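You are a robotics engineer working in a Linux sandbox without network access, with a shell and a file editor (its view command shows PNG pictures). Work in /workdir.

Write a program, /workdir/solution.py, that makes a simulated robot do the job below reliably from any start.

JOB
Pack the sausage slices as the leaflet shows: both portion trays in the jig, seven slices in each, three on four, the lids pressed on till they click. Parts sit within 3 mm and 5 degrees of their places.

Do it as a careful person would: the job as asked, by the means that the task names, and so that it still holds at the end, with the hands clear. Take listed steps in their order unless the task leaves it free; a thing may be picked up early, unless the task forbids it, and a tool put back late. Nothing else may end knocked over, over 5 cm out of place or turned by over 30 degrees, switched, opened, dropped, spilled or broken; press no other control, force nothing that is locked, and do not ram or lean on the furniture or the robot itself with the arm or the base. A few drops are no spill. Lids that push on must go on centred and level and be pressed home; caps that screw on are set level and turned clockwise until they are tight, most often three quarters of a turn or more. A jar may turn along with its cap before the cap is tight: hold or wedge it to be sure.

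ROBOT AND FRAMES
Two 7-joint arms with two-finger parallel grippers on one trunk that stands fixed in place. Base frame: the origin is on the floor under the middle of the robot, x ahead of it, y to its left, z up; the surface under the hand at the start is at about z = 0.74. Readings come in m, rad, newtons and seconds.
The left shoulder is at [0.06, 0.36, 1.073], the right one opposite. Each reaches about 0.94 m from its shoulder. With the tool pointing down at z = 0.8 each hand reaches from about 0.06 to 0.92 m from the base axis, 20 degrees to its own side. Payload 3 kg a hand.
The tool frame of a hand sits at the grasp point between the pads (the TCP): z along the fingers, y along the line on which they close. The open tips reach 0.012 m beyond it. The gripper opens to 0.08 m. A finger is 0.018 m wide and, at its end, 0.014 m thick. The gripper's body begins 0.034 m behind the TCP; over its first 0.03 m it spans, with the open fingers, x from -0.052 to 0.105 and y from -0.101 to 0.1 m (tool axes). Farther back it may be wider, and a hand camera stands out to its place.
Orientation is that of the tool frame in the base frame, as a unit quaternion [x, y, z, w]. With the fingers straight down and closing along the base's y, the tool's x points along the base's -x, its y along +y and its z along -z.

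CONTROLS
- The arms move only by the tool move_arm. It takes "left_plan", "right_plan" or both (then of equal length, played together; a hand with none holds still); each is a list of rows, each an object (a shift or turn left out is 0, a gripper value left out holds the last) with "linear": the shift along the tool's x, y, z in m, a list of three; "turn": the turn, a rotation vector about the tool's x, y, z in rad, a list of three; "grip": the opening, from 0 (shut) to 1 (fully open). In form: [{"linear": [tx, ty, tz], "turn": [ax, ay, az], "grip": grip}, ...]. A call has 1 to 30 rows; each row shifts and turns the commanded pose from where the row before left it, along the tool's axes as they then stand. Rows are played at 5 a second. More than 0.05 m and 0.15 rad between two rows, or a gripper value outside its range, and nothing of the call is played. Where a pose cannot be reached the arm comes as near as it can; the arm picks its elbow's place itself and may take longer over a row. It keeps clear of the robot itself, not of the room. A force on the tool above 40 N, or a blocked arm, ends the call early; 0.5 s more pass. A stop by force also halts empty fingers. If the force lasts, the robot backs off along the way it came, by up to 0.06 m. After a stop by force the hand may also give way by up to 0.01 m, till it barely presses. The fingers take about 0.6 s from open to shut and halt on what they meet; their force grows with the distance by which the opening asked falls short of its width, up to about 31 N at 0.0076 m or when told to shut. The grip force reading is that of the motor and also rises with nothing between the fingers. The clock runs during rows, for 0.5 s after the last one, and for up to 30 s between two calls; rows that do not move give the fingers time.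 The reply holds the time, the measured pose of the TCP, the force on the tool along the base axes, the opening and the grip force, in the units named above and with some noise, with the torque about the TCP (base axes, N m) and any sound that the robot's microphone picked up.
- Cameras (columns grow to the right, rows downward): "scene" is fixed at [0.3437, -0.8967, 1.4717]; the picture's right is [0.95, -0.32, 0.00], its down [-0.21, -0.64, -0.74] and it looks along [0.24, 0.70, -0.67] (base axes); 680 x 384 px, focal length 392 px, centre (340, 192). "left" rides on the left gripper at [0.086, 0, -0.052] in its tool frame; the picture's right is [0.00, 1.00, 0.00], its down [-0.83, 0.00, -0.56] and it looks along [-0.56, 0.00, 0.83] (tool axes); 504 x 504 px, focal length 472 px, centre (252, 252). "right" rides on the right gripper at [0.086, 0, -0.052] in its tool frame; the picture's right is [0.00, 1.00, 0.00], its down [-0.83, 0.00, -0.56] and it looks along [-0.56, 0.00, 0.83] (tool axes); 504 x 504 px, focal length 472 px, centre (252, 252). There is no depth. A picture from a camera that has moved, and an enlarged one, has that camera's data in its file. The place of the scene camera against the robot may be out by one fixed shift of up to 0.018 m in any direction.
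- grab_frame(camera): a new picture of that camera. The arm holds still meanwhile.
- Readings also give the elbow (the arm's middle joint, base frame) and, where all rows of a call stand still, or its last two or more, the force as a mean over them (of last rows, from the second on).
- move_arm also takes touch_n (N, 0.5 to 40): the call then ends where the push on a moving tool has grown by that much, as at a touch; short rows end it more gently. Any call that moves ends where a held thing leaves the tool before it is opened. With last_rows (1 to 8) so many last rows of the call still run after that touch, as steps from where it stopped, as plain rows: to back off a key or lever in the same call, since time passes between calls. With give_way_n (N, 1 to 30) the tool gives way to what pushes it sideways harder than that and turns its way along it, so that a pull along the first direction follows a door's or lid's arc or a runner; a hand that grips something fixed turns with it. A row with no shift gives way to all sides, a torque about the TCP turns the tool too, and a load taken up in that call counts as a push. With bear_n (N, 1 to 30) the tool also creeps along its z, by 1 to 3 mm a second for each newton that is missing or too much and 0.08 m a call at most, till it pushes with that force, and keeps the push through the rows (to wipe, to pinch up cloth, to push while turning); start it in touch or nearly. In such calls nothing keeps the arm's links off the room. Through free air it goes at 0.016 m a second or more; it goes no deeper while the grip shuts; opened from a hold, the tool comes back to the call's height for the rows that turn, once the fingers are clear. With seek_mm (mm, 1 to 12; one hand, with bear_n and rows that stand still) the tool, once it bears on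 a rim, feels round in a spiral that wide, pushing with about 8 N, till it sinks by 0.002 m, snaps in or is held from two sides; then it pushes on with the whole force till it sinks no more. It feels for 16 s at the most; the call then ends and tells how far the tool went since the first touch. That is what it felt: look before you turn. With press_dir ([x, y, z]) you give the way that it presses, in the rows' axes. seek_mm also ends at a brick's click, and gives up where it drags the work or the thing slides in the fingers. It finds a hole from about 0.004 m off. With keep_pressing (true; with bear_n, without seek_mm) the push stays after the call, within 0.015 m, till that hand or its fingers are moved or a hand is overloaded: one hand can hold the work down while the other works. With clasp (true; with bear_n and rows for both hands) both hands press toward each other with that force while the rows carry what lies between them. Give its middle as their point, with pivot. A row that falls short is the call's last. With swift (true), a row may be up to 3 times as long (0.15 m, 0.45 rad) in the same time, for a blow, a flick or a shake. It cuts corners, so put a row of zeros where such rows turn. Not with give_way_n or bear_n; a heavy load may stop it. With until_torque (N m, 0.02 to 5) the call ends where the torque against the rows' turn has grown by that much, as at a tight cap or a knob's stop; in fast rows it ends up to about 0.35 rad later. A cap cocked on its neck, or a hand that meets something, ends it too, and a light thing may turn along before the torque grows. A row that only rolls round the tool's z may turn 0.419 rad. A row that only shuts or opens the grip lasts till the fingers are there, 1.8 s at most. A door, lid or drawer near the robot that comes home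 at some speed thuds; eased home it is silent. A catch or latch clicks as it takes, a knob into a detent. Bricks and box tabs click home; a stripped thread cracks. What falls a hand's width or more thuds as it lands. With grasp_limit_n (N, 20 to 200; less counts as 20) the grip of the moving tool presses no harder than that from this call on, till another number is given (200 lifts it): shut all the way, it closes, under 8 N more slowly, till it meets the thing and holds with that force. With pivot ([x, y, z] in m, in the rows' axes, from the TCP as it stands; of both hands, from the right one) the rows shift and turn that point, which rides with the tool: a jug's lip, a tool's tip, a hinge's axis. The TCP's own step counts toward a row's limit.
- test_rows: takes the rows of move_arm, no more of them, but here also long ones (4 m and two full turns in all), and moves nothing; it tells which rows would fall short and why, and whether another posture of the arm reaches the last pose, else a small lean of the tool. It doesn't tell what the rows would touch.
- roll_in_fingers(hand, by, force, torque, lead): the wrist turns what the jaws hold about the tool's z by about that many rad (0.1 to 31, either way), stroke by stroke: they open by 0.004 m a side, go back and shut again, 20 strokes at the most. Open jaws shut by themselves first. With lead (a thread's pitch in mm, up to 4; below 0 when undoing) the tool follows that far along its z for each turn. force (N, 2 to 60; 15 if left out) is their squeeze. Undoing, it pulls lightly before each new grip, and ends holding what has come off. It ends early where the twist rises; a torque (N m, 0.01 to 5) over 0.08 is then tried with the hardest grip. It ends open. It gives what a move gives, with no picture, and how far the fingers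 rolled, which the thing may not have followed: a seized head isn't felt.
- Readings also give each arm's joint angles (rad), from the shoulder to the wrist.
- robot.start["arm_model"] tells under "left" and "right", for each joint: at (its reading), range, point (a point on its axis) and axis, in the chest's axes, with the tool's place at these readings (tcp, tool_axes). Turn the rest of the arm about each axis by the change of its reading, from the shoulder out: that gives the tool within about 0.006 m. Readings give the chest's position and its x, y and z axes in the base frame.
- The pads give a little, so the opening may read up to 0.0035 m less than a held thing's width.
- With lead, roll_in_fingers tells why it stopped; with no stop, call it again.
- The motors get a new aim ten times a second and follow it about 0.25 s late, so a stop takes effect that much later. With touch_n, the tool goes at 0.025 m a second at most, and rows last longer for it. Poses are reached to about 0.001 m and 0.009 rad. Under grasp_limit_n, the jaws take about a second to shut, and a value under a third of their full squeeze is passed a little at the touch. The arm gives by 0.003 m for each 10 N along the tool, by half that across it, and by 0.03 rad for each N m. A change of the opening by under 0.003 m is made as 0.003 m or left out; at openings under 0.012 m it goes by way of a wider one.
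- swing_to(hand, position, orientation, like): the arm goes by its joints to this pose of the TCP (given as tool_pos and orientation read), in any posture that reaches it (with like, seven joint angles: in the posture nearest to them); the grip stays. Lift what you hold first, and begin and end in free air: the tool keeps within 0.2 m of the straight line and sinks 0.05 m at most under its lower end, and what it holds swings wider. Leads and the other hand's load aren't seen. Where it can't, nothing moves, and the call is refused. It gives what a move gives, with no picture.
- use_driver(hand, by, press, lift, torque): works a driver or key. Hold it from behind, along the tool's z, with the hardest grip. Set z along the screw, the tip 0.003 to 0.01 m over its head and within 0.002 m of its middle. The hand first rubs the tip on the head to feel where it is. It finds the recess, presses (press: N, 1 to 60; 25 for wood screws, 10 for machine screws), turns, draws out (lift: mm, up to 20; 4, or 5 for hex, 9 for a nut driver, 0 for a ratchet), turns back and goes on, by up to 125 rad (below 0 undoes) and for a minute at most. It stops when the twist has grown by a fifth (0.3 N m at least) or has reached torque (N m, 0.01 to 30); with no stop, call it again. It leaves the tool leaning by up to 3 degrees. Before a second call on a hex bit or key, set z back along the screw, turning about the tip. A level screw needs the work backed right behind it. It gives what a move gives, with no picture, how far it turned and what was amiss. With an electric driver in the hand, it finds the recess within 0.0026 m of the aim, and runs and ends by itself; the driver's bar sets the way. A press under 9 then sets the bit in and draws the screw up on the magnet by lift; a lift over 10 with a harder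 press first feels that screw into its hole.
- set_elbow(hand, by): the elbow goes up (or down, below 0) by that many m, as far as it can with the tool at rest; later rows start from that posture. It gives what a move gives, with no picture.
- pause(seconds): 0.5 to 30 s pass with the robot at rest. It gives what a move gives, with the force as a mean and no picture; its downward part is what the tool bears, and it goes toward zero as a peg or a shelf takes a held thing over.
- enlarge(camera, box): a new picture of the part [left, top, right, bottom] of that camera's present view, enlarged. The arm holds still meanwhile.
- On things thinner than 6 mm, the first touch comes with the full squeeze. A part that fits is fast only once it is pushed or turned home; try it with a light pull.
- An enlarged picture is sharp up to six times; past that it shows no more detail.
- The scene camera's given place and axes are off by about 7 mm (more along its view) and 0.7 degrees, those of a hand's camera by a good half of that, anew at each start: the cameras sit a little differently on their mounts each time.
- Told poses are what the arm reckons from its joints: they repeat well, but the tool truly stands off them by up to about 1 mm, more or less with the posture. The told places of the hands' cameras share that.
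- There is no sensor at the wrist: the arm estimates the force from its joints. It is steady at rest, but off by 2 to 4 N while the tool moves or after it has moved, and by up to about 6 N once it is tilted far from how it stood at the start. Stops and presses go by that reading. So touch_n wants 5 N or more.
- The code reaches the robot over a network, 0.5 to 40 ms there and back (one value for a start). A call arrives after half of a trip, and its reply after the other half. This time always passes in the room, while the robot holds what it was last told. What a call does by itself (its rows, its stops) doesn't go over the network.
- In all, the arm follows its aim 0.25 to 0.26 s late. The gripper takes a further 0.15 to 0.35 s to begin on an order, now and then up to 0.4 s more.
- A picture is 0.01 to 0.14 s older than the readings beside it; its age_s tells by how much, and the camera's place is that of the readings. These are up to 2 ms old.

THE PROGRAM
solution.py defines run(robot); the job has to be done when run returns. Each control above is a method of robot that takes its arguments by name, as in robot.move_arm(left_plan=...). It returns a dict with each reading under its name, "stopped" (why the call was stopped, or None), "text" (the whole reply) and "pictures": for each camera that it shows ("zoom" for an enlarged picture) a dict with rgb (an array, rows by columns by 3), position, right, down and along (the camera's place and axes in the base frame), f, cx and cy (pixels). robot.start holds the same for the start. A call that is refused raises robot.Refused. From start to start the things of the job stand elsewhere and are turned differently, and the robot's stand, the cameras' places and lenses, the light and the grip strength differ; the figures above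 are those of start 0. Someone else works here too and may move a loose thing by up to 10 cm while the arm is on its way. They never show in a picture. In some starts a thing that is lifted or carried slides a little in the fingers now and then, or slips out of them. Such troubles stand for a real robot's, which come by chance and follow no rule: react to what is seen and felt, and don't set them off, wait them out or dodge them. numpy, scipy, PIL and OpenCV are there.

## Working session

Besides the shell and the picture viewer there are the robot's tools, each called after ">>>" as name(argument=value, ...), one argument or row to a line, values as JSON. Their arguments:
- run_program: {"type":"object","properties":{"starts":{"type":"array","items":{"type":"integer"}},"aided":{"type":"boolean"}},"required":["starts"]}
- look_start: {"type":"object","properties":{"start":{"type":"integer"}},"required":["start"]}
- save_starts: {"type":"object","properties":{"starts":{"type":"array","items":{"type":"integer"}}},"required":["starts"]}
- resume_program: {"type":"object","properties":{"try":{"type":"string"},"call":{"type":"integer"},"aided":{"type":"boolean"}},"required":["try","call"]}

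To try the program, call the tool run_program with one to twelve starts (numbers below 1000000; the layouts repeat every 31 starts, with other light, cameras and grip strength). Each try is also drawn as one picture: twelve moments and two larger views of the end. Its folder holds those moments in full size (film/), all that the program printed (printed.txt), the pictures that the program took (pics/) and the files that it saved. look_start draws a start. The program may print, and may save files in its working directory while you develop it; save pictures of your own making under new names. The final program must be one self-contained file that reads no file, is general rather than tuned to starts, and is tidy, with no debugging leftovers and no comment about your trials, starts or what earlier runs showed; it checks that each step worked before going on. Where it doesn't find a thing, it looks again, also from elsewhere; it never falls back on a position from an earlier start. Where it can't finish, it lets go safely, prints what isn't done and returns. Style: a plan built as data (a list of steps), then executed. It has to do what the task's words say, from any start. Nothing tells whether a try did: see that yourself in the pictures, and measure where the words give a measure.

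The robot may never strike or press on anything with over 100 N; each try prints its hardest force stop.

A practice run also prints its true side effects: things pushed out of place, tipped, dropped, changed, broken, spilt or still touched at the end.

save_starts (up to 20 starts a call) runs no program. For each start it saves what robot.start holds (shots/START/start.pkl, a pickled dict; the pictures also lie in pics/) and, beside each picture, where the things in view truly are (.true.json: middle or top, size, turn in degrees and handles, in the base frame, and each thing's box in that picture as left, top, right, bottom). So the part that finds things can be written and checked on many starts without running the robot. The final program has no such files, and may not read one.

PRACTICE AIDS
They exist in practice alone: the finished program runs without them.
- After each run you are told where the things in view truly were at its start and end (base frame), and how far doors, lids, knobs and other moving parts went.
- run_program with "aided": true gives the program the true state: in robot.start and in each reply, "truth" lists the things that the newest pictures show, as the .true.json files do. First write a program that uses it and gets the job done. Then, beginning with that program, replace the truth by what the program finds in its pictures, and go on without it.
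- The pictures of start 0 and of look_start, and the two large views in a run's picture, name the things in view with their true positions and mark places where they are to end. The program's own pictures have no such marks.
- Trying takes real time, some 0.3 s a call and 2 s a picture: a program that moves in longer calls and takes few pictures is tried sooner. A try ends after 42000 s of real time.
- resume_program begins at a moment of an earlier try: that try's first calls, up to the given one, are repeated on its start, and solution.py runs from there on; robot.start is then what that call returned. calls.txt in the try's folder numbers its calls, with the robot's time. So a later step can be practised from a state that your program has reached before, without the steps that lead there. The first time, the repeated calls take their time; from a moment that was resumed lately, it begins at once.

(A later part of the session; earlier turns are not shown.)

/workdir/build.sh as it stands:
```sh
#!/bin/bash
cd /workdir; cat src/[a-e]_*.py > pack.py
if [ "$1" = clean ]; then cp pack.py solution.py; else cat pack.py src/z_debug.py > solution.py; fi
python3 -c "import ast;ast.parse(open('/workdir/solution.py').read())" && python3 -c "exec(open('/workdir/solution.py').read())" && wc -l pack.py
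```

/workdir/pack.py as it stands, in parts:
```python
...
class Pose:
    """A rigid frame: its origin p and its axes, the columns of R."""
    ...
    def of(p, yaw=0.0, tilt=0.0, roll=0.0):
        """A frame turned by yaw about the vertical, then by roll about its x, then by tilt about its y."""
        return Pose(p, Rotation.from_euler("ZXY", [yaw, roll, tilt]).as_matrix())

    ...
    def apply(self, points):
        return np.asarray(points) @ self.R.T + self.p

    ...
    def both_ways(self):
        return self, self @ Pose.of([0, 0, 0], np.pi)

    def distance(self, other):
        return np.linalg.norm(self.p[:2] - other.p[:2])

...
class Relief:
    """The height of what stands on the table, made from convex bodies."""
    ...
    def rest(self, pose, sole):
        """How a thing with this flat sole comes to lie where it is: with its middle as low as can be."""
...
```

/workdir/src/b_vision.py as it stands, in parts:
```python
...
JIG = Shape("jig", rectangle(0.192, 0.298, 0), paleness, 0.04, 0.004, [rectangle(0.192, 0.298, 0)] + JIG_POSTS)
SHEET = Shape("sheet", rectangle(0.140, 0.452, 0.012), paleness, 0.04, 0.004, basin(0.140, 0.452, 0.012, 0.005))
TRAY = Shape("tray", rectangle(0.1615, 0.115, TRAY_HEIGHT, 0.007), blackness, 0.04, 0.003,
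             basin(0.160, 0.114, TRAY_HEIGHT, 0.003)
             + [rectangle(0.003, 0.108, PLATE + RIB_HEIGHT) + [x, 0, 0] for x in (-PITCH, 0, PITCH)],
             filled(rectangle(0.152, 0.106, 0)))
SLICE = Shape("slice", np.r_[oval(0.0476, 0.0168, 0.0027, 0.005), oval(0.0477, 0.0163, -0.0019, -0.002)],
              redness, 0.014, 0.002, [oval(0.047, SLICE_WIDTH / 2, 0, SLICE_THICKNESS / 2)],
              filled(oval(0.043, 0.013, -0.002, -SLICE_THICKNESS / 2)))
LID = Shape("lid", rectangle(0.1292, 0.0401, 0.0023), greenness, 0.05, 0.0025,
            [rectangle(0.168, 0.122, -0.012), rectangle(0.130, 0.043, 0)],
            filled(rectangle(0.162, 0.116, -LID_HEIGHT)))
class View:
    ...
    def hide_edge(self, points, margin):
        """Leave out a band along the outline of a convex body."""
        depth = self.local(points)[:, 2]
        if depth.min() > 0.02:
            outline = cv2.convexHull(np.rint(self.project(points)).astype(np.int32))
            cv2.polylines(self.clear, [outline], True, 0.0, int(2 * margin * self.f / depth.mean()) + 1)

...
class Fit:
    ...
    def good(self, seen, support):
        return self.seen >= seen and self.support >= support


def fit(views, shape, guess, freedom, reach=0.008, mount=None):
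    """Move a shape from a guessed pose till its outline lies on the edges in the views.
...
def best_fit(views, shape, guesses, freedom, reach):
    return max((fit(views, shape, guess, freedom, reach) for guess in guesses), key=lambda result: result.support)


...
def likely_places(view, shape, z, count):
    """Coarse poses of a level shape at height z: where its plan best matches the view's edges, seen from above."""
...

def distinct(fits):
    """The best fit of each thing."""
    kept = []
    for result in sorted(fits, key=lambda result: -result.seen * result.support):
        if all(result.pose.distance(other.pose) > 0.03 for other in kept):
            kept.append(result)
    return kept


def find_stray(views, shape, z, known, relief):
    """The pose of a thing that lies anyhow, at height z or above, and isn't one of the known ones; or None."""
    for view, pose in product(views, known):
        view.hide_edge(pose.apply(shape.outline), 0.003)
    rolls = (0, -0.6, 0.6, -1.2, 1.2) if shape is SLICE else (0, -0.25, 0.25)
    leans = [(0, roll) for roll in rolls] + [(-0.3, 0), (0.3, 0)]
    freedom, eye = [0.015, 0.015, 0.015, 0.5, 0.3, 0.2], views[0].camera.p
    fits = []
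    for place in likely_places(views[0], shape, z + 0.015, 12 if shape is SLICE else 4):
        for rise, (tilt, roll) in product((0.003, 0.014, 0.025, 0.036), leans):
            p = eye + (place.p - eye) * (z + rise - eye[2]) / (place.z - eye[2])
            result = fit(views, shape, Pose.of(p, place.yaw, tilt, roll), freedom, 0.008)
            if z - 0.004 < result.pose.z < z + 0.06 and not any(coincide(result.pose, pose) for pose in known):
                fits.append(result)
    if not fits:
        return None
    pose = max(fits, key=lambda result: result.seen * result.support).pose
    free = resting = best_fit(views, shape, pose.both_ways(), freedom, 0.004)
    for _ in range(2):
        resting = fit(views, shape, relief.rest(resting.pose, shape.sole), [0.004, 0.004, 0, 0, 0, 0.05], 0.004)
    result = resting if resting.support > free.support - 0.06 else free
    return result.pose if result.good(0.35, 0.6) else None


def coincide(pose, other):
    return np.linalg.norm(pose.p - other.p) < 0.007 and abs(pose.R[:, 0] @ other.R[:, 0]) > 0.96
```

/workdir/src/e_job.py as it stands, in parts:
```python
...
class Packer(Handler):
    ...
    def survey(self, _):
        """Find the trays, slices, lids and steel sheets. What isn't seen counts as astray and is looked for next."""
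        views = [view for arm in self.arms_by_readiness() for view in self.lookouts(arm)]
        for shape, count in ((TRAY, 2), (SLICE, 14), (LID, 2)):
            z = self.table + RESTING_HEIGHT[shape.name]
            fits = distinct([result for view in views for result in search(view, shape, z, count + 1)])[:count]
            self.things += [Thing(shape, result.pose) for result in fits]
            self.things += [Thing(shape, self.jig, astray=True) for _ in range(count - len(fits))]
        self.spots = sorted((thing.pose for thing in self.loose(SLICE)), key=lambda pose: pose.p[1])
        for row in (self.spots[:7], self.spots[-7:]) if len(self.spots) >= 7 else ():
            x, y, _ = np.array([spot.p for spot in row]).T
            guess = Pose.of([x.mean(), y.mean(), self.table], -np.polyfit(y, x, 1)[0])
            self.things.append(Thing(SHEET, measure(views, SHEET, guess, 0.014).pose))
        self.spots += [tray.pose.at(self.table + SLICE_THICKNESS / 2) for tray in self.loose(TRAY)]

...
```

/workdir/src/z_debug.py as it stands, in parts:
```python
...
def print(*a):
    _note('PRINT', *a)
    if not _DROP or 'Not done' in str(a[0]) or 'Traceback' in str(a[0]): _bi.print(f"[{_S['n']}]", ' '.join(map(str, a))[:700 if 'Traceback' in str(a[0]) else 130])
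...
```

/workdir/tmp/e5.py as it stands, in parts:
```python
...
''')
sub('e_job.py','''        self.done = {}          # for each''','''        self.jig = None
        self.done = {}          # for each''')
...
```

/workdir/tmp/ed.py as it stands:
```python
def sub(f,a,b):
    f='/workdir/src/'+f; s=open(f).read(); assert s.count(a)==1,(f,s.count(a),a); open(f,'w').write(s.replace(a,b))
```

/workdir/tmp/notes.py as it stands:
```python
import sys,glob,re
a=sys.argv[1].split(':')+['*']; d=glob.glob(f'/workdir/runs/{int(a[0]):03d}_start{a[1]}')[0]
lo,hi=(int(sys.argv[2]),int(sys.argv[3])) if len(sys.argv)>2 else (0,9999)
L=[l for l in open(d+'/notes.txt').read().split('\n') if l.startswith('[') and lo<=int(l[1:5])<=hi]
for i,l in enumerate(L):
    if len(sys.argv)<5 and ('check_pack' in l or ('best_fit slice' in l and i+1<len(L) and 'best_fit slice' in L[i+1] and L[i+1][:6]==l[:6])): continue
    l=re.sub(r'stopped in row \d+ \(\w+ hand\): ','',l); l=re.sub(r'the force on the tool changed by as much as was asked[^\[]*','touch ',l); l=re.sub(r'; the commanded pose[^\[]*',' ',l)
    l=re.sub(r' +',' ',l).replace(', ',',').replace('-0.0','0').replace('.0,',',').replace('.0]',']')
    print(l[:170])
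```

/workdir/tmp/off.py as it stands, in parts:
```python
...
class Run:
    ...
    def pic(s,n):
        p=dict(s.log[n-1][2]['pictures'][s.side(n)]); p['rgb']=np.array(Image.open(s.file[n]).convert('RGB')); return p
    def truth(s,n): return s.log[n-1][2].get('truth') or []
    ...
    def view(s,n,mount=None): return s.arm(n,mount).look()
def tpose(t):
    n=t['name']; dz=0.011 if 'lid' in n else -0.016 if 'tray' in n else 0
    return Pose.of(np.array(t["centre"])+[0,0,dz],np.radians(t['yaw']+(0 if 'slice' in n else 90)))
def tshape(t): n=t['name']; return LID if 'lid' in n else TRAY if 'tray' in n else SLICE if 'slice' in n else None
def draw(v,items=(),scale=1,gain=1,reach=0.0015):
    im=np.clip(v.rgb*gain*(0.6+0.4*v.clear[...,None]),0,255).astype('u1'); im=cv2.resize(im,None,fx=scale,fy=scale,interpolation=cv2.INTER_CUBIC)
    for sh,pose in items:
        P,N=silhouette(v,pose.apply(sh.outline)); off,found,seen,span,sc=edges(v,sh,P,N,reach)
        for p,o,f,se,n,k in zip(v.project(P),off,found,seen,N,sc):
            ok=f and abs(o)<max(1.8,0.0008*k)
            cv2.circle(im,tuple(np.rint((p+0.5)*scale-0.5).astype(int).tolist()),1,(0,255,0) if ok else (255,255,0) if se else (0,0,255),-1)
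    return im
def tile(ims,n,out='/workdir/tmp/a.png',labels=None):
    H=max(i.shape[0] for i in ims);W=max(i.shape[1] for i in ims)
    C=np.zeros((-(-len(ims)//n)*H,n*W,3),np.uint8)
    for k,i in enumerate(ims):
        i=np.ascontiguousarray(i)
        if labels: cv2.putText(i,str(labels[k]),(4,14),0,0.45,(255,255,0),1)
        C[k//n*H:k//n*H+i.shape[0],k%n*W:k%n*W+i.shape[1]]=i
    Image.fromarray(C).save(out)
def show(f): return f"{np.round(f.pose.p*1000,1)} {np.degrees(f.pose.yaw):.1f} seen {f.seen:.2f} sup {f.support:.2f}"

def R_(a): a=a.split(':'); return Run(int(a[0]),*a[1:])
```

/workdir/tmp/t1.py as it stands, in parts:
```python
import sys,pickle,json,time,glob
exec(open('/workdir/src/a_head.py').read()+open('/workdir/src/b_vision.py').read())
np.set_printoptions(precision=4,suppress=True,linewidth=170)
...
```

>>> run_program(
  starts=[5,6],
  aided=true,
)

```text
start 5: the program ran to its end; ended at 1112 s after 617 calls; force stops 0; side effects: none; picture: runs/020_start5/film.png
truly, at the start (base frame, m): portion tray middle [0.564, 0.244, 0.756], turned -50.0 degrees; frozen sausage slice middle [0.822, 0.386, 0.749], turned -2.0 degrees; frozen sausage slice middle [0.816, 0.325, 0.749], turned 176.0 degrees; frozen sausage slice middle [0.824, 0.264, 0.749], turned 3.0 degrees; frozen sausage slice middle [0.823, 0.203, 0.749], turned -178.0 degrees; frozen sausage slice middle [0.821, 0.142, 0.749], turned 4.0 degrees; frozen sausage slice middle [0.825, 0.081, 0.749], turned 176.0 degrees; frozen sausage slice middle [0.825, 0.02, 0.749], turned -4.0 degrees; portion tray middle [0.581, -0.31, 0.756], turned 6.0 degrees; frozen sausage slice middle [0.821, -0.078, 0.749], turned 4.0 degrees; frozen sausage slice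 middle [0.817, -0.139, 0.749], turned -176.0 degrees; frozen sausage slice middle [0.818, -0.2, 0.749], turned -1.0 degrees; frozen sausage slice middle [0.826, -0.261, 0.749], turned 179.0 degrees; frozen sausage slice middle [0.821, -0.322, 0.749], turned -4.0 degrees; frozen sausage slice middle [0.825, -0.383, 0.749], turned -180.0 degrees; frozen sausage slice middle [0.819, -0.444, 0.749], turned 2.0 degrees
truly, at the end (base frame, m): portion tray middle [0.631, 0.047, 0.76], turned -90.0 degrees; frozen sausage slice middle [0.594, -0.105, 0.764], turned -90.0 degrees; frozen sausage slice middle [0.575, -0.105, 0.753], turned -88.0 degrees; frozen sausage slice middle [0.688, -0.104, 0.753], turned -89.0 degrees; frozen sausage slice middle [0.613, -0.105, 0.753], turned -90.0 degrees; portion tray middle [0.632, -0.104, 0.76], turned 90.0 degrees; frozen sausage slice middle [0.612, 0.048, 0.753], turned -90.0 degrees; frozen sausage slice middle [0.65, -0.103, 0.753], turned -89.0 degrees; frozen sausage slice middle [0.574, 0.047, 0.753], turned 91.0 degrees; frozen sausage slice middle [0.65, 0.048, 0.753], turned -89.0 degrees; tray lid middle [0.538, 0.454, 0.751], turned 76.0 degrees; tray lid middle [0.611, -0.516, 0.751], turned -136.0 degrees
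[617] Not done: lay_slice right 1 -1; lay_slice right 1 1; lay_slice right 1 0; lay_slice left 1 -1; lay_slice left 1 1; lay_slice left

start 6: the program ran to its end; ended at 6599 s after 2572 calls; force stops 0; side effects: none; picture: runs/020_start6/film.png
truly, at the start (base frame, m): portion tray middle [0.438, 0.068, 0.756], turned -72.0 degrees; frozen sausage slice middle [0.784, 0.302, 0.749], turned -4.0 degrees; frozen sausage slice middle [0.776, 0.241, 0.749], turned 174.0 degrees; frozen sausage slice middle [0.782, 0.18, 0.749], turned 1.0 degrees; frozen sausage slice middle [0.779, 0.119, 0.749], turned 180.0 degrees; frozen sausage slice middle [0.775, 0.058, 0.749], turned 2.0 degrees; frozen sausage slice middle [0.778, -0.003, 0.749], turned 174.0 degrees; frozen sausage slice middle [0.775, -0.064, 0.749], turned -6.0 degrees; portion tray middle [0.569, -0.353, 0.756], turned -88.0 degrees; frozen sausage slice middle [0.767, -0.206, 0.749], turned 3.0 degrees; frozen sausage slice middle [0.763, -0.267, 0.749], turned -177.0 degrees; frozen sausage slice middle [0.763, -0.328, 0.749], turned -1.0 degrees; frozen sausage slice middle [0.77, -0.389, 0.749], turned 179.0 degrees; frozen sausage slice middle [0.765, -0.45, 0.749], turned -4.0 degrees; frozen sausage slice middle [0.768, -0.511, 0.749], turned 180.0 degrees; frozen sausage slice middle [0.761, -0.572, 0.749], turned 2.0 degrees
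truly, at the end (base frame, m): portion tray middle [0.58, -0.054, 0.76], turned -90.0 degrees; frozen sausage slice middle [0.784, 0.302, 0.749], turned -4.0 degrees; frozen sausage slice middle [0.636, -0.053, 0.753], turned -89.0 degrees; frozen sausage slice middle [0.599, -0.054, 0.753], turned -90.0 degrees; frozen sausage slice middle [0.775, 0.058, 0.749], turned 2.0 degrees; frozen sausage slice middle [0.778, -0.003, 0.749], turned 174.0 degrees; frozen sausage slice middle [0.775, -0.064, 0.749], turned -6.0 degrees; portion tray middle [0.581, -0.204, 0.76], turned -90.0 degrees; frozen sausage slice middle [0.617, -0.204, 0.764], turned -60.0 degrees; frozen sausage slice middle [0.638, -0.204, 0.753], turned -90.0 degrees; frozen sausage slice middle [0.562, -0.203, 0.753], turned -89.0 degrees; frozen sausage slice middle [0.599, -0.204, 0.753], turned -90.0 degrees; frozen sausage slice middle [0.761, -0.572, 0.749], turned 2.0 degrees; tray lid middle [0.492, -0.56, 0.751], turned -59.0 degrees
[2572] Not done: lay_slice right 1 -1; lay_slice right 1 1; lay_slice right 1 0; lay_slice left 1 -1; lay_slice left 1 1; lay_slice left
```

```bash
cd /workdir/tmp && python3 notes.py 20:5 | grep -E "stray|rescue|PRINT|DRAG|TEST DROP|SHIFT|real" | cut -c1-140 | head -70
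```

```text
[ 87] right STOP TEST DROP left the tool [586.9,-224.1,819.8] [-0.7,0.5,-0.1] 0.0166
[ 87] PRINT load_tray right: the right arm was stopped: TEST DROP left the tool
[ 89] rescue tray
[ 98] stray tray 2s [611,-213,750] [-46,8,0] ERR [0.1,-0.4,0.3] 0.3 tilt 8/7
[ 123] SHIFT tray [-1.4,-0.7,0]
[ 200] DRAG [689,-105,753] [0.1,1.7,0] 3.2
[ 224] DRAG [612,-106,753] [0.6,2.1,0] 0.9
[ 263] right STOP TEST DROP left the tool [684.1,-129.9,800.9] [-0.5,0.4,1.1] 0.0446
[ 263] PRINT lay_slice left 0 -1.5: the right arm was stopped: TEST DROP left the tool
[ 265] rescue slice
[ 274] stray slice 9s [729,-202,753] [-170,12,2] ERR [2.1,0.4,0.1] -0.4 tilt 12/170
[ 282] stray slice 9s [729,-201,753] [-169,12,2] ERR [2.2,1,0.1] 0.3 tilt 12/170
[ 317] DRAG [571,47,753] [0.2,1,0] -2.9
[ 376] right STOP TEST DROP left the tool [650.1,46.8,800.1] [0.2,0.9,-0.2] 0.0446
[ 376] PRINT lay_slice left 0 0.5: the right arm was stopped: TEST DROP left the tool
[ 378] rescue slice
[ 388] stray slice 7s [656,40,759] [-67,-5,19] ERR [-0.9,0.5,-0.3] 0 tilt 20/19
[ 388] DRAG [656,40,759] [14.1,14.1,0] 0
[ 393] rescue slice
[ 403] stray slice 7s [658,50,753] [-81,0,1] ERR [-1,0,-2.5] -0.3 tilt 1/9
[ 403] DRAG [658,50,753] [-17.3,-10,0] 0
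[ 408] rescue slice
[ 418] stray slice 7s [647,44,753] [-89,0,0] ERR [-0.6,-0.8,0.3] -0.2 tilt 0/0
[ 420] SHIFT tray [1.3,1.4,0]
[ 431] DRAG [692,50,753] [-2.7,-2.4,0] -1.8
[ 439] DRAG [650,45,753] [0.7,2.3,0] -1.2
[ 462] PRINT lay_slice right 1 -1: the slice isn't seen where it should be in the fingers
[ 476] left STOP TEST DROP left the tool [723.8,148.8,801] [0.3,-1,1] 0.0446
[ 476] PRINT lay_slice right 1 -1: the left arm was stopped: TEST DROP left the tool
[ 478] rescue slice
[ 487] stray slice 6s [742,184,753] [-34,-12,4] ERR [-0.2,1.5,-1.5] -0.4 tilt 13/15
[ 509] PRINT lay_slice right 1 -1: the slice isn't seen where it should be in the fingers
[ 524] PRINT lay_slice right 1 -1: the slice isn't seen where it should be in the fingers
[ 542] PRINT lay_slice right 1 -1: the slice isn't seen where it should be in the fingers
[ 559] PRINT lay_slice right 1 -1: the slice isn't seen where it should be in the fingers
[ 578] PRINT lay_slice right 1 -1: the slice isn't seen where it should be in the fingers
[ 597] PRINT lay_slice right 1 -1: the slice isn't seen where it should be in the fingers
[ 613] PRINT lay_slice right 1 -1: the slice isn't seen where it should be in the fingers
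[ 617] PRINT Not done: lay_slice right 1 -1; lay_slice right 1 1; lay_slice right 1 0; lay_slice left 1 -1; lay_slice left 1 1; lay_slice le
[ 617] real 863 s drops 4
```

```bash
cd /workdir/tmp && python3 notes.py 20:6 | grep -E "stray|rescue|PRINT|DRAG|TEST DROP|SHIFT|real" | cut -c1-140 | head -70; tail -2 ../runs/020_start6/notes.txt
```

```text
[ 124] SHIFT tray [2.5,0.6,0]
[ 145] right STOP TEST DROP left the tool [613,-245.1,801.9] [0.4,-1.2,0] 0.0447
[ 145] PRINT lay_slice right 0 -1.5: the right arm was stopped: TEST DROP left the tool
[ 147] rescue slice
[ 156] stray slice 10s [630,-304,745] [20,0,0] ERR [-0.2,-0.4,-0.3] -0.2 tilt 0/0
[ 164] stray slice 9s [629,-305,745] [19,0,0] ERR [-0.6,-0.6,-0.3] -0.7 tilt 0/0
[ 224] DRAG [638,-204,753] [0.7,-0.9,0] 3.1
[ 232] SHIFT tray [-1.1,1.2,0]
[ 243] SHIFT tray [-1.1,-1.1,0]
[ 253] SHIFT tray [-0.3,-1.5,0]
[ 263] DRAG [523,-201,753] [-0.4,-2.9,0] -0.9
[ 270] DRAG [638,-202,753] [0.3,-1.8,0] -0.4
[ 287] right STOP TEST DROP left the tool [562.3,-204.9,800.7] [1.5,-1.3,-0.7] 0.0447
[ 287] PRINT lay_slice right 0 -0.5: the right arm was stopped: TEST DROP left the tool
[ 289] rescue slice
[ 298] stray slice 8s [560,-201,753] [-88,0,0] ERR [-0.8,-0.7,-0.3] 0.5 tilt 0/0
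[ 300] SHIFT tray [-1.5,1.1,0]
[ 312] DRAG [561,-200,753] [0.7,-4,0] -1.1
[ 338] DRAG [600,-203,753] [-0.4,-1.7,0] 0.4
[ 370] DRAG [521,-55,753] [0.4,0.5,0] -3.3
[ 401] SHIFT tray [-0.9,1.2,0]
[ 411] DRAG [637,-56,753] [0.2,2.1,0] 0.0
[ 429] left STOP TEST DROP left the tool [679.2,70.2,802.7] [-0.3,-0.9,-0.3] 0.0447
[ 429] PRINT lay_slice left 0 -0.5: the left arm was stopped: TEST DROP left the tool
[ 431] rescue slice
[ 440] stray slice 7s [713,107,755] [-28,9,-9] ERR [-2.5,0.5,-0.9] -0.1 tilt 12/11
[ 487] DRAG [599,-57,753] [-0.2,2.3,0] 0.3
[ 495] SHIFT tray [2.1,0.7,0]
[ 505] SHIFT tray [1.4,0.5,0]
[ 515] SHIFT tray [1.6,0.5,0]
[ 525] DRAG [522,-53,753] [-1.6,-0.6,0] -1.4
[ 533] DRAG [639,-53,753] [-3,-0.7,0] 0.3
[ 540] DRAG [518,-54,753] [2.9,-0.2,0] -0.2
[ 561] right STOP TEST DROP left the tool [576.6,-207.2,801] [0.9,-1.4,-1.4] 0.0447
[ 561] PRINT lay_slice right 1 -1: the right arm was stopped: TEST DROP left the tool
[ 563] rescue slice
[ 572] stray slice 8s NONE
[ 581] stray slice 7s NONE
[ 589] stray slice 8s NONE
[ 597] stray slice 3s NONE
[ 605] stray slice 7s NONE
[ 613] stray slice 6s NONE
[ 621] stray slice 4s NONE
[ 629] stray slice 2s NONE
[ 638] stray slice 7s NONE
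[ 646] stray slice 8s NONE
[ 655] stray slice 7s NONE
[ 664] stray slice 7s NONE
[ 672] stray slice 8s NONE
[ 681] stray slice 2s NONE
[ 690] stray slice 8s NONE
[ 698] stray slice 8s NONE
[ 707] stray slice 7s NONE
[ 716] stray slice 8s NONE
[ 725] stray slice 7s NONE
[ 734] stray slice 8s NONE
[ 743] stray slice 7s NONE
[ 752] stray slice 8s NONE
[ 763] stray slice 8s NONE
[ 772] stray slice 8s NONE
[ 780] stray slice 8s NONE
[ 789] stray slice 6s NONE
[ 797] stray slice 3s NONE
[ 805] stray slice 4s NONE
[ 814] stray slice 5s NONE
[ 814] PRINT lay_slice right 1 -1: a slice wasn't found
[ 814] rescue slice
[ 823] stray slice 7s NONE
[ 832] stray slice 7s NONE
[ 840] stray slice 7s NONE
[2572] PRINT Not done: lay_slice right 1 -1; lay_slice right 1 1; lay_slice right 1 0; lay_slice left 1 -1; lay_slice left 1 1; lay_slice left 1 0; set_lid right; press_lid right; set_lid left; press_lid left; stand_clear
[2572] real 6193 s drops 4
```

```bash
cd /workdir/tmp && python3 notes.py 20:5 450 525 | grep -E "fit slice" | grep -v best_fit; python3 - <<'EOF'
from off import *
r=R_('20:5'); a=[r.pic(n)['rgb'] for n in (462,509,524,542)]
r=R_('20:6'); ns=[n for n in r.file if 563<n<=572]; print(ns); a+=[r.pic(n)['rgb'] for n in ns]
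tile([cv2.resize(x,None,fx=0.85,fy=0.85,interpolation=cv2.INTER_AREA) for x in a],4)
EOF
```

```text
[ 462] fit slice moved [0.2,-1.3,0] 0.6 seen 0.31 sup 0.44 ERR [-0.9,1.1,0.2] 0.8 tilt 0/1
[ 509] fit slice moved [-0.1,0.2,0] 0.8 seen 0.33 sup 0.45 ERR [-0.1,0.9,-0.5] 0.9 tilt 0/0
[ 524] fit slice moved [0,-0.5,0] 0.9 seen 0.32 sup 0.43 ERR [-0.5,0.9,0.2] 1.2 tilt 0/0
[566, 568, 570, 572]
```

View /workdir/tmp/a.png

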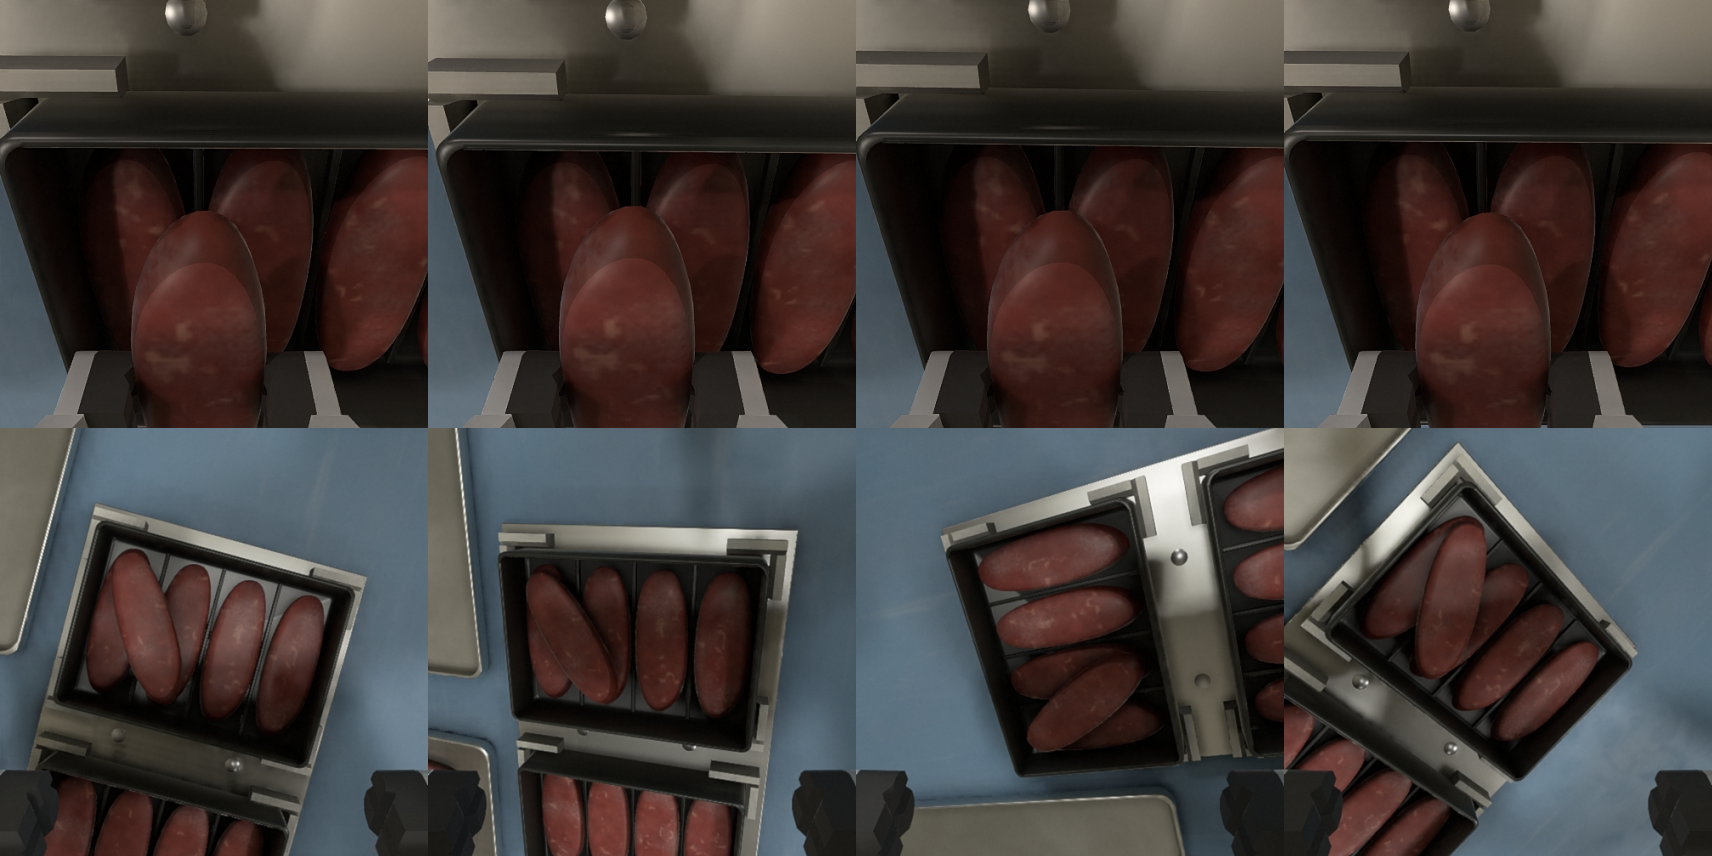

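```bash
cd /workdir/tmp && cat > stlib.py <<'EOF'
from off import *
SH={s.name:s for s in (JIG,SHEET,TRAY,SLICE,LID)}
def case(run,n):
    r=R_(run) if isinstance(run,str) else run
    s=[s for s in pickle.load(open(r.dir+'/strays.pkl','rb')) if s['n']==n][0]
    ns=[m for m in sorted(r.file) if m<=n][-s['nviews']:]
    views=[r.view(m) for m in ns]; known=[Pose(*k) for k in s['known']]
    relief=Relief(s['table'],[Pose(p,R).apply(b) for nm,p,R,a in s['things'] if not a for b in SH[nm].bodies])
    T={}
    for m in ns:
        for t in r.truth(m):
            if tshape(t) is SH[s['shape']] and 'sheet' not in t['name']: T[tuple(t['centre'])]=t
    un=[t for t in T.values() if min([np.linalg.norm(tpose(t).p-k.p) for k in known]+[1])>0.005]
    return views,SH[s['shape']],s['z'],known,relief,un
EOF
cat > st1.py <<'EOF'
from stlib import *
views,shape,z,known,relief,un=case('20:6',572); print(un)
tp=tpose(un[0]); fr=[0.015,0.015,0.015,0.5,0.3,0.2]
ims=[draw(v,[(SLICE,tp)],1.6,1.4)[100:700,50:750] for v in views]
print('plain',show(fit(views,shape,tp,fr,0.004)),[round(fit([v],shape,tp,[0]*6,0.0015).support,2) for v in views])
for v,k in product(views,known): v.hide_edge(k.apply(shape.outline),0.003)
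print('hidden',show(fit(views,shape,tp,fr,0.004)),show(fit(views,shape,tp,fr,0.008)))
for v in views: print([(np.round((p.p-tp.p)*1000).tolist()[:2],round(np.degrees(p.yaw))) for p in likely_places(v,shape,z+0.015,6)])
tile(ims,2)
EOF
python3 st1.py
```

```text
[{'name': 'frozen sausage slice', 'centre': [0.617, -0.204, 0.764], 'size': [0.096, 0.034, 0.01], 'yaw': -60.0, 'tilt': 0, 'foot_top_z': [0.758, 0.769]}]
plain [ 617.1 -204.7  763.3] -60.4 seen 1.00 sup 0.86 [np.float64(0.81), np.float64(0.61), np.float64(0.89), np.float64(0.85)]
hidden [ 617.  -204.4  762.9] -60.4 seen 0.46 sup 0.93 [ 617.  -204.4  762.9] -60.4 seen 0.46 sup 0.93
[([35.0, -22.0], -90), ([3.0, -52.0], -2), ([-77.0, -52.0], -2), ([-105.0, -22.0], 82), ([-107.0, 42.0], -82), ([33.0, 26.0], 82)]
[([33.0, -28.0], -90), ([85.0, -14.0], 86), ([31.0, 40.0], -86), ([33.0, -6.0], -90), ([31.0, 20.0], 86), ([-1.0, -58.0], -2)]
[([-83.0, -46.0], -2), ([83.0, -2.0], 86), ([1.0, -44.0], -2), ([-57.0, -46.0], -2), ([-27.0, -46.0], -2), ([33.0, -14.0], -90)]
[([-107.0, -20.0], -86), ([-75.0, -52.0], -2), ([11.0, -52.0], -2), ([-107.0, 18.0], -90), ([-107.0, -2.0], 86), ([-47.0, -52.0], -2)]
```

View /workdir/tmp/a.png

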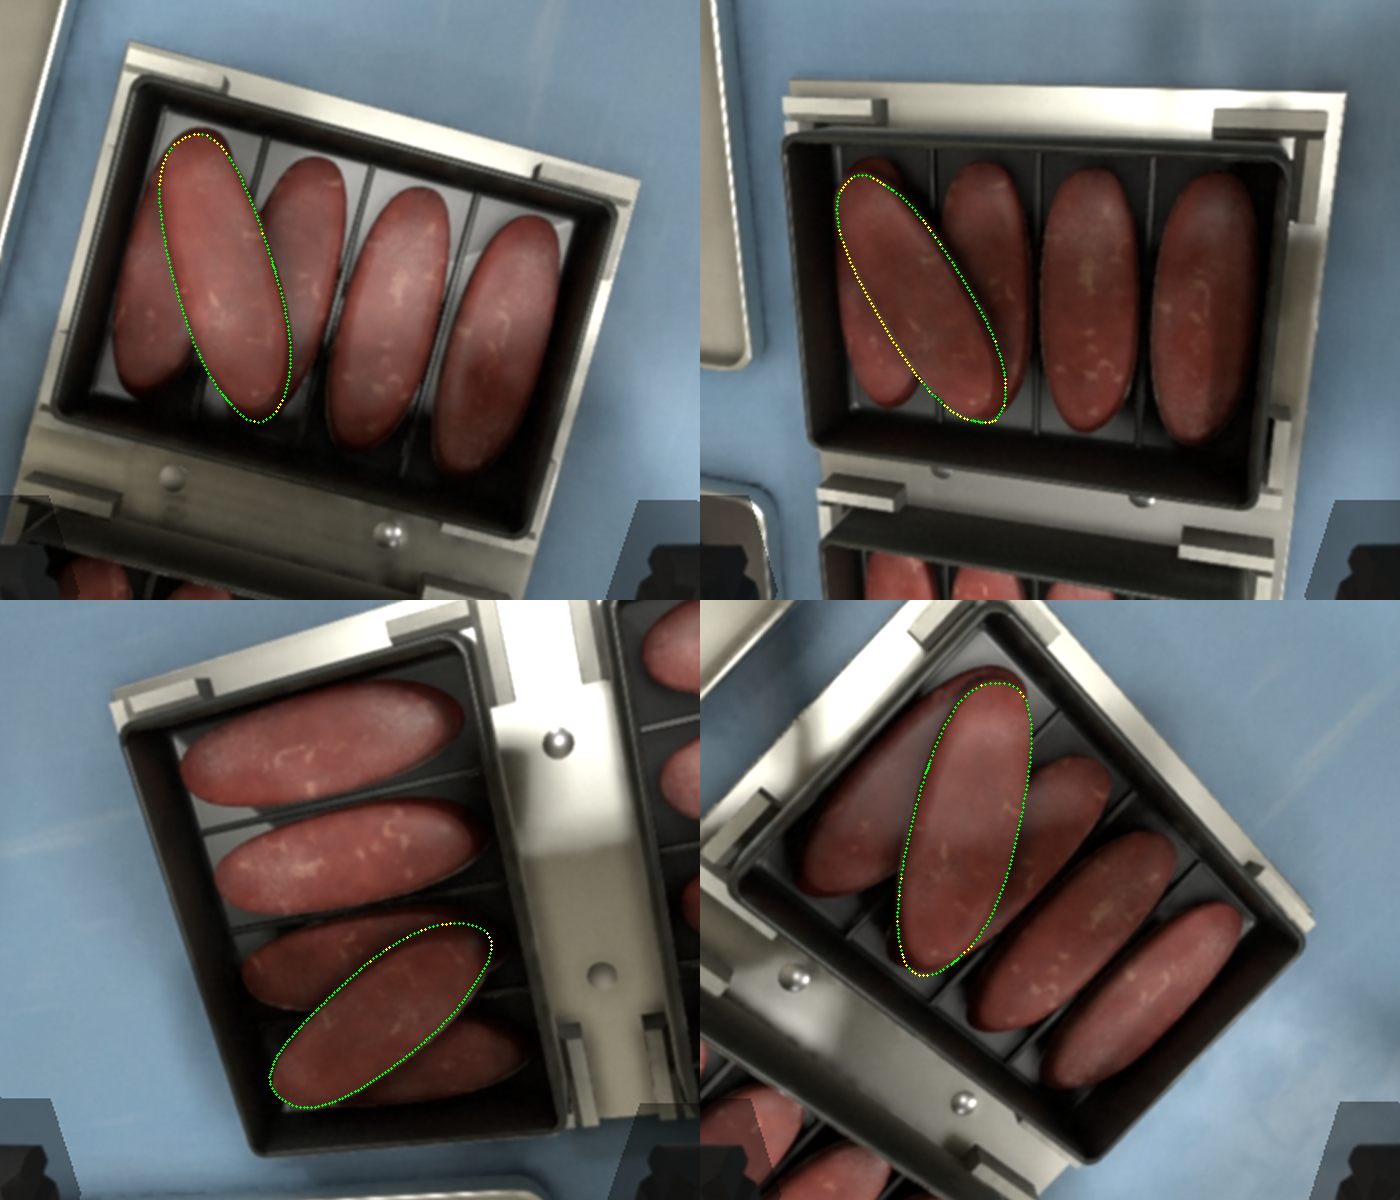

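```bash
cd /workdir/tmp && cat > e6.py <<'EOF'
from ed import sub
s=open('/workdir/src/b_vision.py').read()
i=s.index('def find_stray('); j=s.index('def coincide(')
s=s[:i]+'''def find_stray(views, shape, z, known, relief):
    """The pose of a thing that lies anyhow, at height z or above, and isn't one of the known ones; or None."""
    def best(guesses):
        fits = [fit(views, shape, guess, freedom, 0.008) for guess in guesses]
        fits = [result for result in fits if z - 0.004 < result.pose.z < z + 0.06 and result.seen > 0.25]
        return sorted(fits, key=lambda result: -result.support * min(result.seen, 0.6) ** 0.5)

    def along_sight(eye, pose, rise):
        return eye + (pose.p - eye) * (z + rise - eye[2]) / (pose.z - eye[2])

    freedom = [0.015, 0.015, 0.015, 0.5, 0.3, 0.2]
    rolls = (0, -0.6, 0.6, -1.2, 1.2) if shape is SLICE else (0, -0.25, 0.25)
    leans = [(0, roll) for roll in rolls] + [(-0.3, 0), (0.3, 0)]
    places = [(view.camera.p, place) for view in views
              for place in likely_places(view, shape, z + 0.015, 16 if shape is SLICE else 4)]
    for view, pose in product(views, known):
        view.hide_edge(pose.apply(shape.outline), 0.003)
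    rough = distinct_poses = best(Pose(along_sight(eye, place, rise), place.R) for eye, place in places for rise in (0.005, 0.02))
    fine = best(Pose.of(along_sight(views[0].camera.p, result.pose, rise), result.pose.yaw, tilt, roll)
                for result in rough[:6] for rise in (0.003, 0.014, 0.025, 0.036) for tilt, roll in leans)
    if not fine:
        return None
    free = resting = best_fit(views, shape, fine[0].pose.both_ways(), freedom, 0.004)
    for _ in range(2):
        resting = fit(views, shape, relief.rest(resting.pose, shape.sole), [0.004, 0.004, 0, 0, 0, 0.05], 0.004)
    result = resting if resting.support > free.support - 0.06 else free
    DBG.update(rough=rough, fine=fine, free=free, resting=resting)
    return result.pose if result.good(0.25, 0.6) else None

DBG = {}

'''+s[j:]
open('/workdir/src/b_vision.py','w').write(s)
EOF
python3 e6.py && cd .. && ./build.sh && cd tmp && cat > st2.py <<'EOF'
from stlib import *
for a in sys.argv[1:]:
    run,ns=a.split('/'); r=R_(run)
    for n in (map(int,ns.split(',')) if ns else [s['n'] for s in pickle.load(open(r.dir+'/strays.pkl','rb'))]):
        views,shape,z,known,relief,un=case(r,n); t=time.time(); DBG.clear()
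        p=find_stray(views,shape,z,known,relief)
        d=lambda f:f"{f.seen:.2f}/{f.support:.2f}"
        o=f"{run} {n} {shape.name} {time.time()-t:.0f}s "
        if DBG: o+=f"rough {' '.join(d(f) for f in DBG['rough'][:3])} free {d(DBG['free'])} rest {d(DBG['resting'])} "
        if p is None: print(o,'NONE',[(t['centre'],t['tilt']) for t in un]); continue
        tr=min(un,key=lambda t:np.linalg.norm(tpose(t).p-p.p),default=None)
        print(o,np.round(np.degrees([p.yaw,p.tilt,p.roll])),*(['FALSE',p.p] if tr is None else ['err',np.round((p.p-tpose(tr).p)*1000,1),tr['yaw'],tr['tilt']]))
EOF
python3 st2.py 20:6/156,298,440,572,581,589,597,605,613 20:5/ 18:6/114,168,182,197,464,547
```

```text
1246 pack.py
20:6 156 slice 6s rough 1.00/0.54 1.00/0.52 1.00/0.51 free 1.00/0.95 rest 1.00/0.93  [20.  0.  0.] err [-0.2 -0.5 -0.3] 20.0 0
20:6 298 slice 6s rough 0.83/0.88 0.83/0.88 0.83/0.88 free 0.83/0.88 rest 0.83/0.88  [-88.  -0.  -0.] err [-0.9 -0.8 -0.3] -89.0 0
20:6 440 slice 6s rough 0.77/0.98 0.77/0.98 0.77/0.98 free 0.77/0.97 rest 0.77/0.89  [-28.   9.  -9.] err [-2.6  0.5 -0.9] -29.0 11
20:6 572 slice 6s rough 0.46/0.93 0.46/0.93 0.46/0.93 free 0.47/0.93 rest 0.46/0.88  [-60.   0.  -0.] err [ 0.4 -0.5 -1.3] -60.0 0
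20:6 581 slice 6s rough 0.27/0.57 0.33/0.49 0.30/0.47 free 1.00/0.40 rest 1.00/0.11  NONE [([0.617, -0.204, 0.764], 0)]
20:6 589 slice 7s rough 0.47/0.89 0.47/0.87 0.47/0.88 free 0.47/0.87 rest 0.47/0.85  [-61.   0.  -0.] err [-0.2 -0.7 -1.3] -60.0 0
20:6 597 slice 6s rough 0.75/0.35 0.77/0.34 0.76/0.34 free 0.85/0.39 rest 0.89/0.08  NONE [([0.617, -0.204, 0.764], 0)]
20:6 605 slice 6s rough 0.34/0.77 0.34/0.77 0.34/0.77 free 0.33/0.76 rest 0.34/0.64  [-57.  -5.   9.] err [ 0.8 -2.9  0.3] -60.0 0
20:6 613 slice 6s rough 0.32/0.48 0.61/0.35 0.30/0.49 free 0.54/0.50 rest 0.43/0.01  NONE [([0.617, -0.204, 0.764], 0)]
20:5 98 tray 3s rough 1.00/0.81 1.00/0.79 1.00/0.78 free 1.00/0.79 rest 1.00/0.72  [-46.   7.   0.] err [-1.6  0.9 -1.2] 44.0 7
20:5 274 slice 6s rough 0.91/0.85 0.91/0.85 0.91/0.85 free 0.91/0.91 rest 0.90/0.87  [-170.   12.    2.] err [2.1 0.4 0.1] -169.0 170
20:5 282 slice 7s rough 0.91/0.87 0.91/0.87 0.92/0.87 free 0.92/0.90 rest 0.91/0.85  [-169.   12.    2.] err [2.2 1.  0.1] -169.0 170
20:5 388 slice 7s rough 0.69/0.90 0.69/0.90 0.69/0.90 free 0.68/0.91 rest 0.69/0.89  [-67.  -5.  19.] err [-0.9  0.5 -0.3] -69.0 19
20:5 403 slice 7s rough 0.68/0.93 0.68/0.93 0.68/0.93 free 0.68/0.93 rest 0.71/0.70  [-81.   0.   1.] err [-1.  -0.  -2.5] -81.0 9
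20:5 418 slice 7s rough 0.77/0.90 0.77/0.90 0.77/0.90 free 0.77/0.90 rest 0.77/0.90  [-89.  -0.  -0.] err [-0.6 -0.7  0.3] -89.0 0
20:5 487 slice 7s rough 0.95/0.98 0.95/0.97 0.95/0.97 free 0.95/0.97 rest 0.95/0.86  [-34. -12.   4.] err [-0.2  1.5 -1.6] -35.0 15
18:6 114 tray 3s rough 0.97/0.82 0.98/0.82 0.98/0.81 free 0.98/0.82 rest 0.97/0.65  [19. -0. -0.] err [-0.1 -0.5 -1.9] -72.0 0
18:6 168 slice 7s rough 1.00/0.35 0.80/0.29 0.79/0.28 free 1.00/0.94 rest 1.00/0.68  [-19.   2.   8.] err [-0.2 -1.2 -2.2] -19.0 6
18:6 182 slice 6s rough 1.00/0.38 0.82/0.27 0.73/0.27 free 1.00/0.96 rest 1.00/0.85  [-19.   2.   4.] err [-0.3 -0.3 -1.1] -19.0 6
18:6 197 slice 7s rough 0.80/0.30 1.00/0.29 1.00/0.27 free 1.00/0.41 rest 0.99/0.01  NONE [([0.647, -0.3, 0.745], 0)]
18:6 464 slice 7s rough 1.00/0.93 1.00/0.93 1.00/0.93 free 1.00/0.93 rest 1.00/0.62  [-29. -11.   8.] err [-0.6 -1.  -1.8] -31.0 13
18:6 547 slice 7s rough 1.00/0.89 1.00/0.89 1.00/0.89 free 1.00/0.88 rest 1.00/0.73  [53. -6. -6.] err [-1.  -0.6 -1.7] 55.0 7
```

```bash
cd /workdir/tmp && cat > e7.py <<'EOF'
from ed import sub
sub('b_vision.py','''    rough = distinct_poses = best(Pose(along_sight(eye, place, rise), place.R) for eye, place in places for rise in (0.005, 0.02))
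''','''    rough = best(Pose(along_sight(eye, place, rise), place.R) for eye, place in places for rise in rises)
''')
sub('b_vision.py','''                for result in rough[:6] for rise in (0.003, 0.014, 0.025, 0.036) for tilt, roll in leans)''','''                for result in distinct(rough, 0.01)[:4] for rise in rises for tilt, roll in leans)''')
sub('b_vision.py','''    freedom = [0.015, 0.015, 0.015, 0.5, 0.3, 0.2]
    rolls''','''    freedom, rises = [0.015, 0.015, 0.015, 0.5, 0.3, 0.2], (0.0, 0.011, 0.022, 0.033)
    rolls''')
sub('b_vision.py','''def distinct(fits):
    """The best fit of each thing."""
    kept = []
    for result in sorted(fits, key=lambda result: -result.seen * result.support):
        if all(result.pose.distance(other.pose) > 0.03 for other in kept):''','''def distinct(fits, apart):
    """The best fit of each thing, the best first."""
    kept = []
    for result in sorted(fits, key=lambda result: -result.support * result.seen ** 0.25):
        if all(result.pose.distance(other.pose) > apart for other in kept):''')
sub('b_vision.py','''        fits = [result for result in fits if z - 0.004 < result.pose.z < z + 0.06 and result.seen > 0.25]
        return sorted(fits, key=lambda result: -result.support * min(result.seen, 0.6) ** 0.5)
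''','''        return distinct([result for result in fits if -0.01 < result.pose.z - z < 0.06 and result.seen > 0.25], 0.01)
''')
sub('b_vision.py','distinct(rough, 0.01)[:4]','rough[:4]')
sub('b_vision.py','[0.004, 0.004, 0, 0, 0, 0.05], 0.004)','[0.004, 0.004, 0.001, 0, 0, 0.05], 0.004)')
sub('e_job.py','count + 1)])[:count]','count + 1)], 0.03)[:count]')
s=open('st2.py').read()
s=s.replace("['err',np.round((p.p-tpose(tr).p)*1000,1),tr['yaw'],tr['tilt']]","[tr['tilt']]+[f\"| {np.round((f.pose.p-tpose(tr).p)*1000,1)} {np.degrees(f.pose.lean):.0f}\" for f in (DBG['free'],DBG['resting'])]").replace("[:3])} free","[:2])} free")
open('st2.py','w').write(s)
EOF
python3 e7.py && cd .. && ./build.sh && cd tmp && python3 st2.py 20:6/156,298,440,572,581,589,597,605,613 20:5/ 18:6/114,168,182,197,464,547 18:5/
```

```text
1245 pack.py
20:6 156 slice 8s rough 1.00/0.95 1.00/0.34 free 1.00/0.95 rest 1.00/0.95  [20.  0.  0.] 0 | [-0.2 -0.6 -1. ] 2 | [-0.3 -0.7 -1.1] 0
20:6 298 slice 8s rough 0.84/0.88 0.60/0.48 free 0.83/0.87 rest 0.83/0.88  [-89.  -0.  -0.] 0 | [-0.9 -0.6 -0.3] 4 | [-0.9 -0.8 -0.5] 0
20:6 440 slice 8s rough 0.77/0.98 0.28/0.35 free 0.77/0.98 rest 0.78/0.94  [-27.  11.  -5.] 11 | [-2.6  0.5 -0.9] 12 | [-2.2  0.5 -0.9] 12
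20:6 572 slice 8s rough 0.46/0.93 0.67/0.33 free 0.46/0.93 rest 0.47/0.88  [-60.   0.  -0.] 0 | [ 0.  -0.4 -1.1] 7 | [ 0.3 -0.4 -1.8] 0
20:6 581 slice 8s rough 0.27/0.57 0.28/0.53 free 0.24/0.61 rest 0.07/0.00  NONE [([0.617, -0.204, 0.764], 0)]
20:6 589 slice 8s rough 0.47/0.88 0.81/0.33 free 0.47/0.87 rest 0.47/0.85  [-61.   0.  -0.] 0 | [-0.3 -1.  -1.7] 8 | [-0.2 -0.7 -1.5] 0
20:6 597 slice 8s rough 0.76/0.35 0.51/0.28 free 0.85/0.40 rest 0.89/0.08  NONE [([0.617, -0.204, 0.764], 0)]
20:6 605 slice 9s rough 0.34/0.77 0.34/0.40 free 0.30/0.80 rest 0.35/0.63  [-69. -14. -46.] 0 | [ 0.5 -0.6  7.2] 48 | [ 0.5 -3.6 -1.5] 0
20:6 613 slice 9s rough 0.33/0.47 0.78/0.34 free 0.60/0.49 rest 0.53/0.10  NONE [([0.617, -0.204, 0.764], 0)]
20:5 98 tray 4s rough 1.00/0.80 1.00/0.41 free 1.00/0.78 rest 1.00/0.78  [-46.   8.  -0.] 7 | [-1.6  0.9 -1.2] 7 | [-1.7  1.  -0.7] 8
20:5 274 slice 9s rough 0.91/0.85 0.85/0.41 free 0.91/0.91 rest 0.90/0.87  [-170.   12.    2.] 170 | [1.7 0.5 0.4] 13 | [ 2.2  0.3 -0.4] 12
20:5 282 slice 9s rough 0.91/0.88 0.90/0.41 free 0.92/0.90 rest 0.91/0.85  [-169.   12.    2.] 170 | [ 1.4  1.  -0.3] 15 | [ 2.2  1.  -0.4] 12
20:5 388 slice 9s rough 0.69/0.91 0.68/0.28 free 0.68/0.91 rest 0.69/0.90  [-67.  -5.  19.] 19 | [-0.8  0.1 -1.1] 18 | [-0.8  0.4 -0.8] 20
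20:5 403 slice 9s rough 0.68/0.93 0.63/0.31 free 0.68/0.93 rest 0.71/0.69  [-81.   1.   1.] 9 | [-1.  -0.  -2.5] 1 | [-1.4  0.2  2.6] 33
20:5 418 slice 9s rough 0.77/0.90 0.58/0.42 free 0.77/0.90 rest 0.77/0.91  [-89.  -0.  -0.] 0 | [-0.7 -0.7  0.7] 4 | [-0.6 -0.7  0.6] 0
20:5 487 slice 9s rough 0.95/0.98 0.87/0.35 free 0.95/0.97 rest 0.95/0.93  [-33. -14.   9.] 15 | [-0.2  1.5 -1.6] 13 | [-0.3  1.8 -1.4] 16
18:6 114 tray 4s rough 0.98/0.83 0.57/0.48 free 0.98/0.82 rest 0.98/0.80  [19. -0. -0.] 0 | [-0.1 -0.5 -1.9] 0 | [-0.2 -0.6 -1.7] 0
18:6 168 slice 9s rough 1.00/0.94 0.65/0.34 free 1.00/0.94 rest 1.00/0.94  [-19.   2.   7.] 6 | [-0.1 -1.2 -2.2] 10 | [-0.1 -1.3 -1.9] 7
18:6 182 slice 9s rough 1.00/0.97 0.44/0.37 free 1.00/0.96 rest 1.00/0.97  [-19.   2.   6.] 6 | [-0.3 -0.3 -1. ] 4 | [-0.2 -0.2 -0.9] 7
18:6 197 slice 9s rough 1.00/0.97 1.00/0.33 free 1.00/0.97 rest 1.00/0.96  [-16.   0.  -0.] 0 | [-0.8 -0.6 -0.8] 4 | [-0.8 -0.5 -0.6] 0
18:6 464 slice 9s rough 1.00/0.93 0.83/0.32 free 1.00/0.93 rest 1.00/0.90  [-29. -13.   6.] 13 | [-0.6 -1.  -1.8] 14 | [-0.8 -1.1 -1.6] 15
18:6 547 slice 9s rough 1.00/0.89 0.33/0.51 free 1.00/0.89 rest 1.00/0.80  [53. -6. -6.] 7 | [-1.  -0.6 -1.7] 8 | [-1.3 -0.3  0.1] 9
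18:5 100 tray 4s rough 1.00/0.77 1.00/0.43 free 1.00/0.75 rest 1.00/0.76  [-46.   8.   0.] 7 | [-0.8  1.5 -0.7] 8 | [-0.8  1.6 -0.5] 8
```

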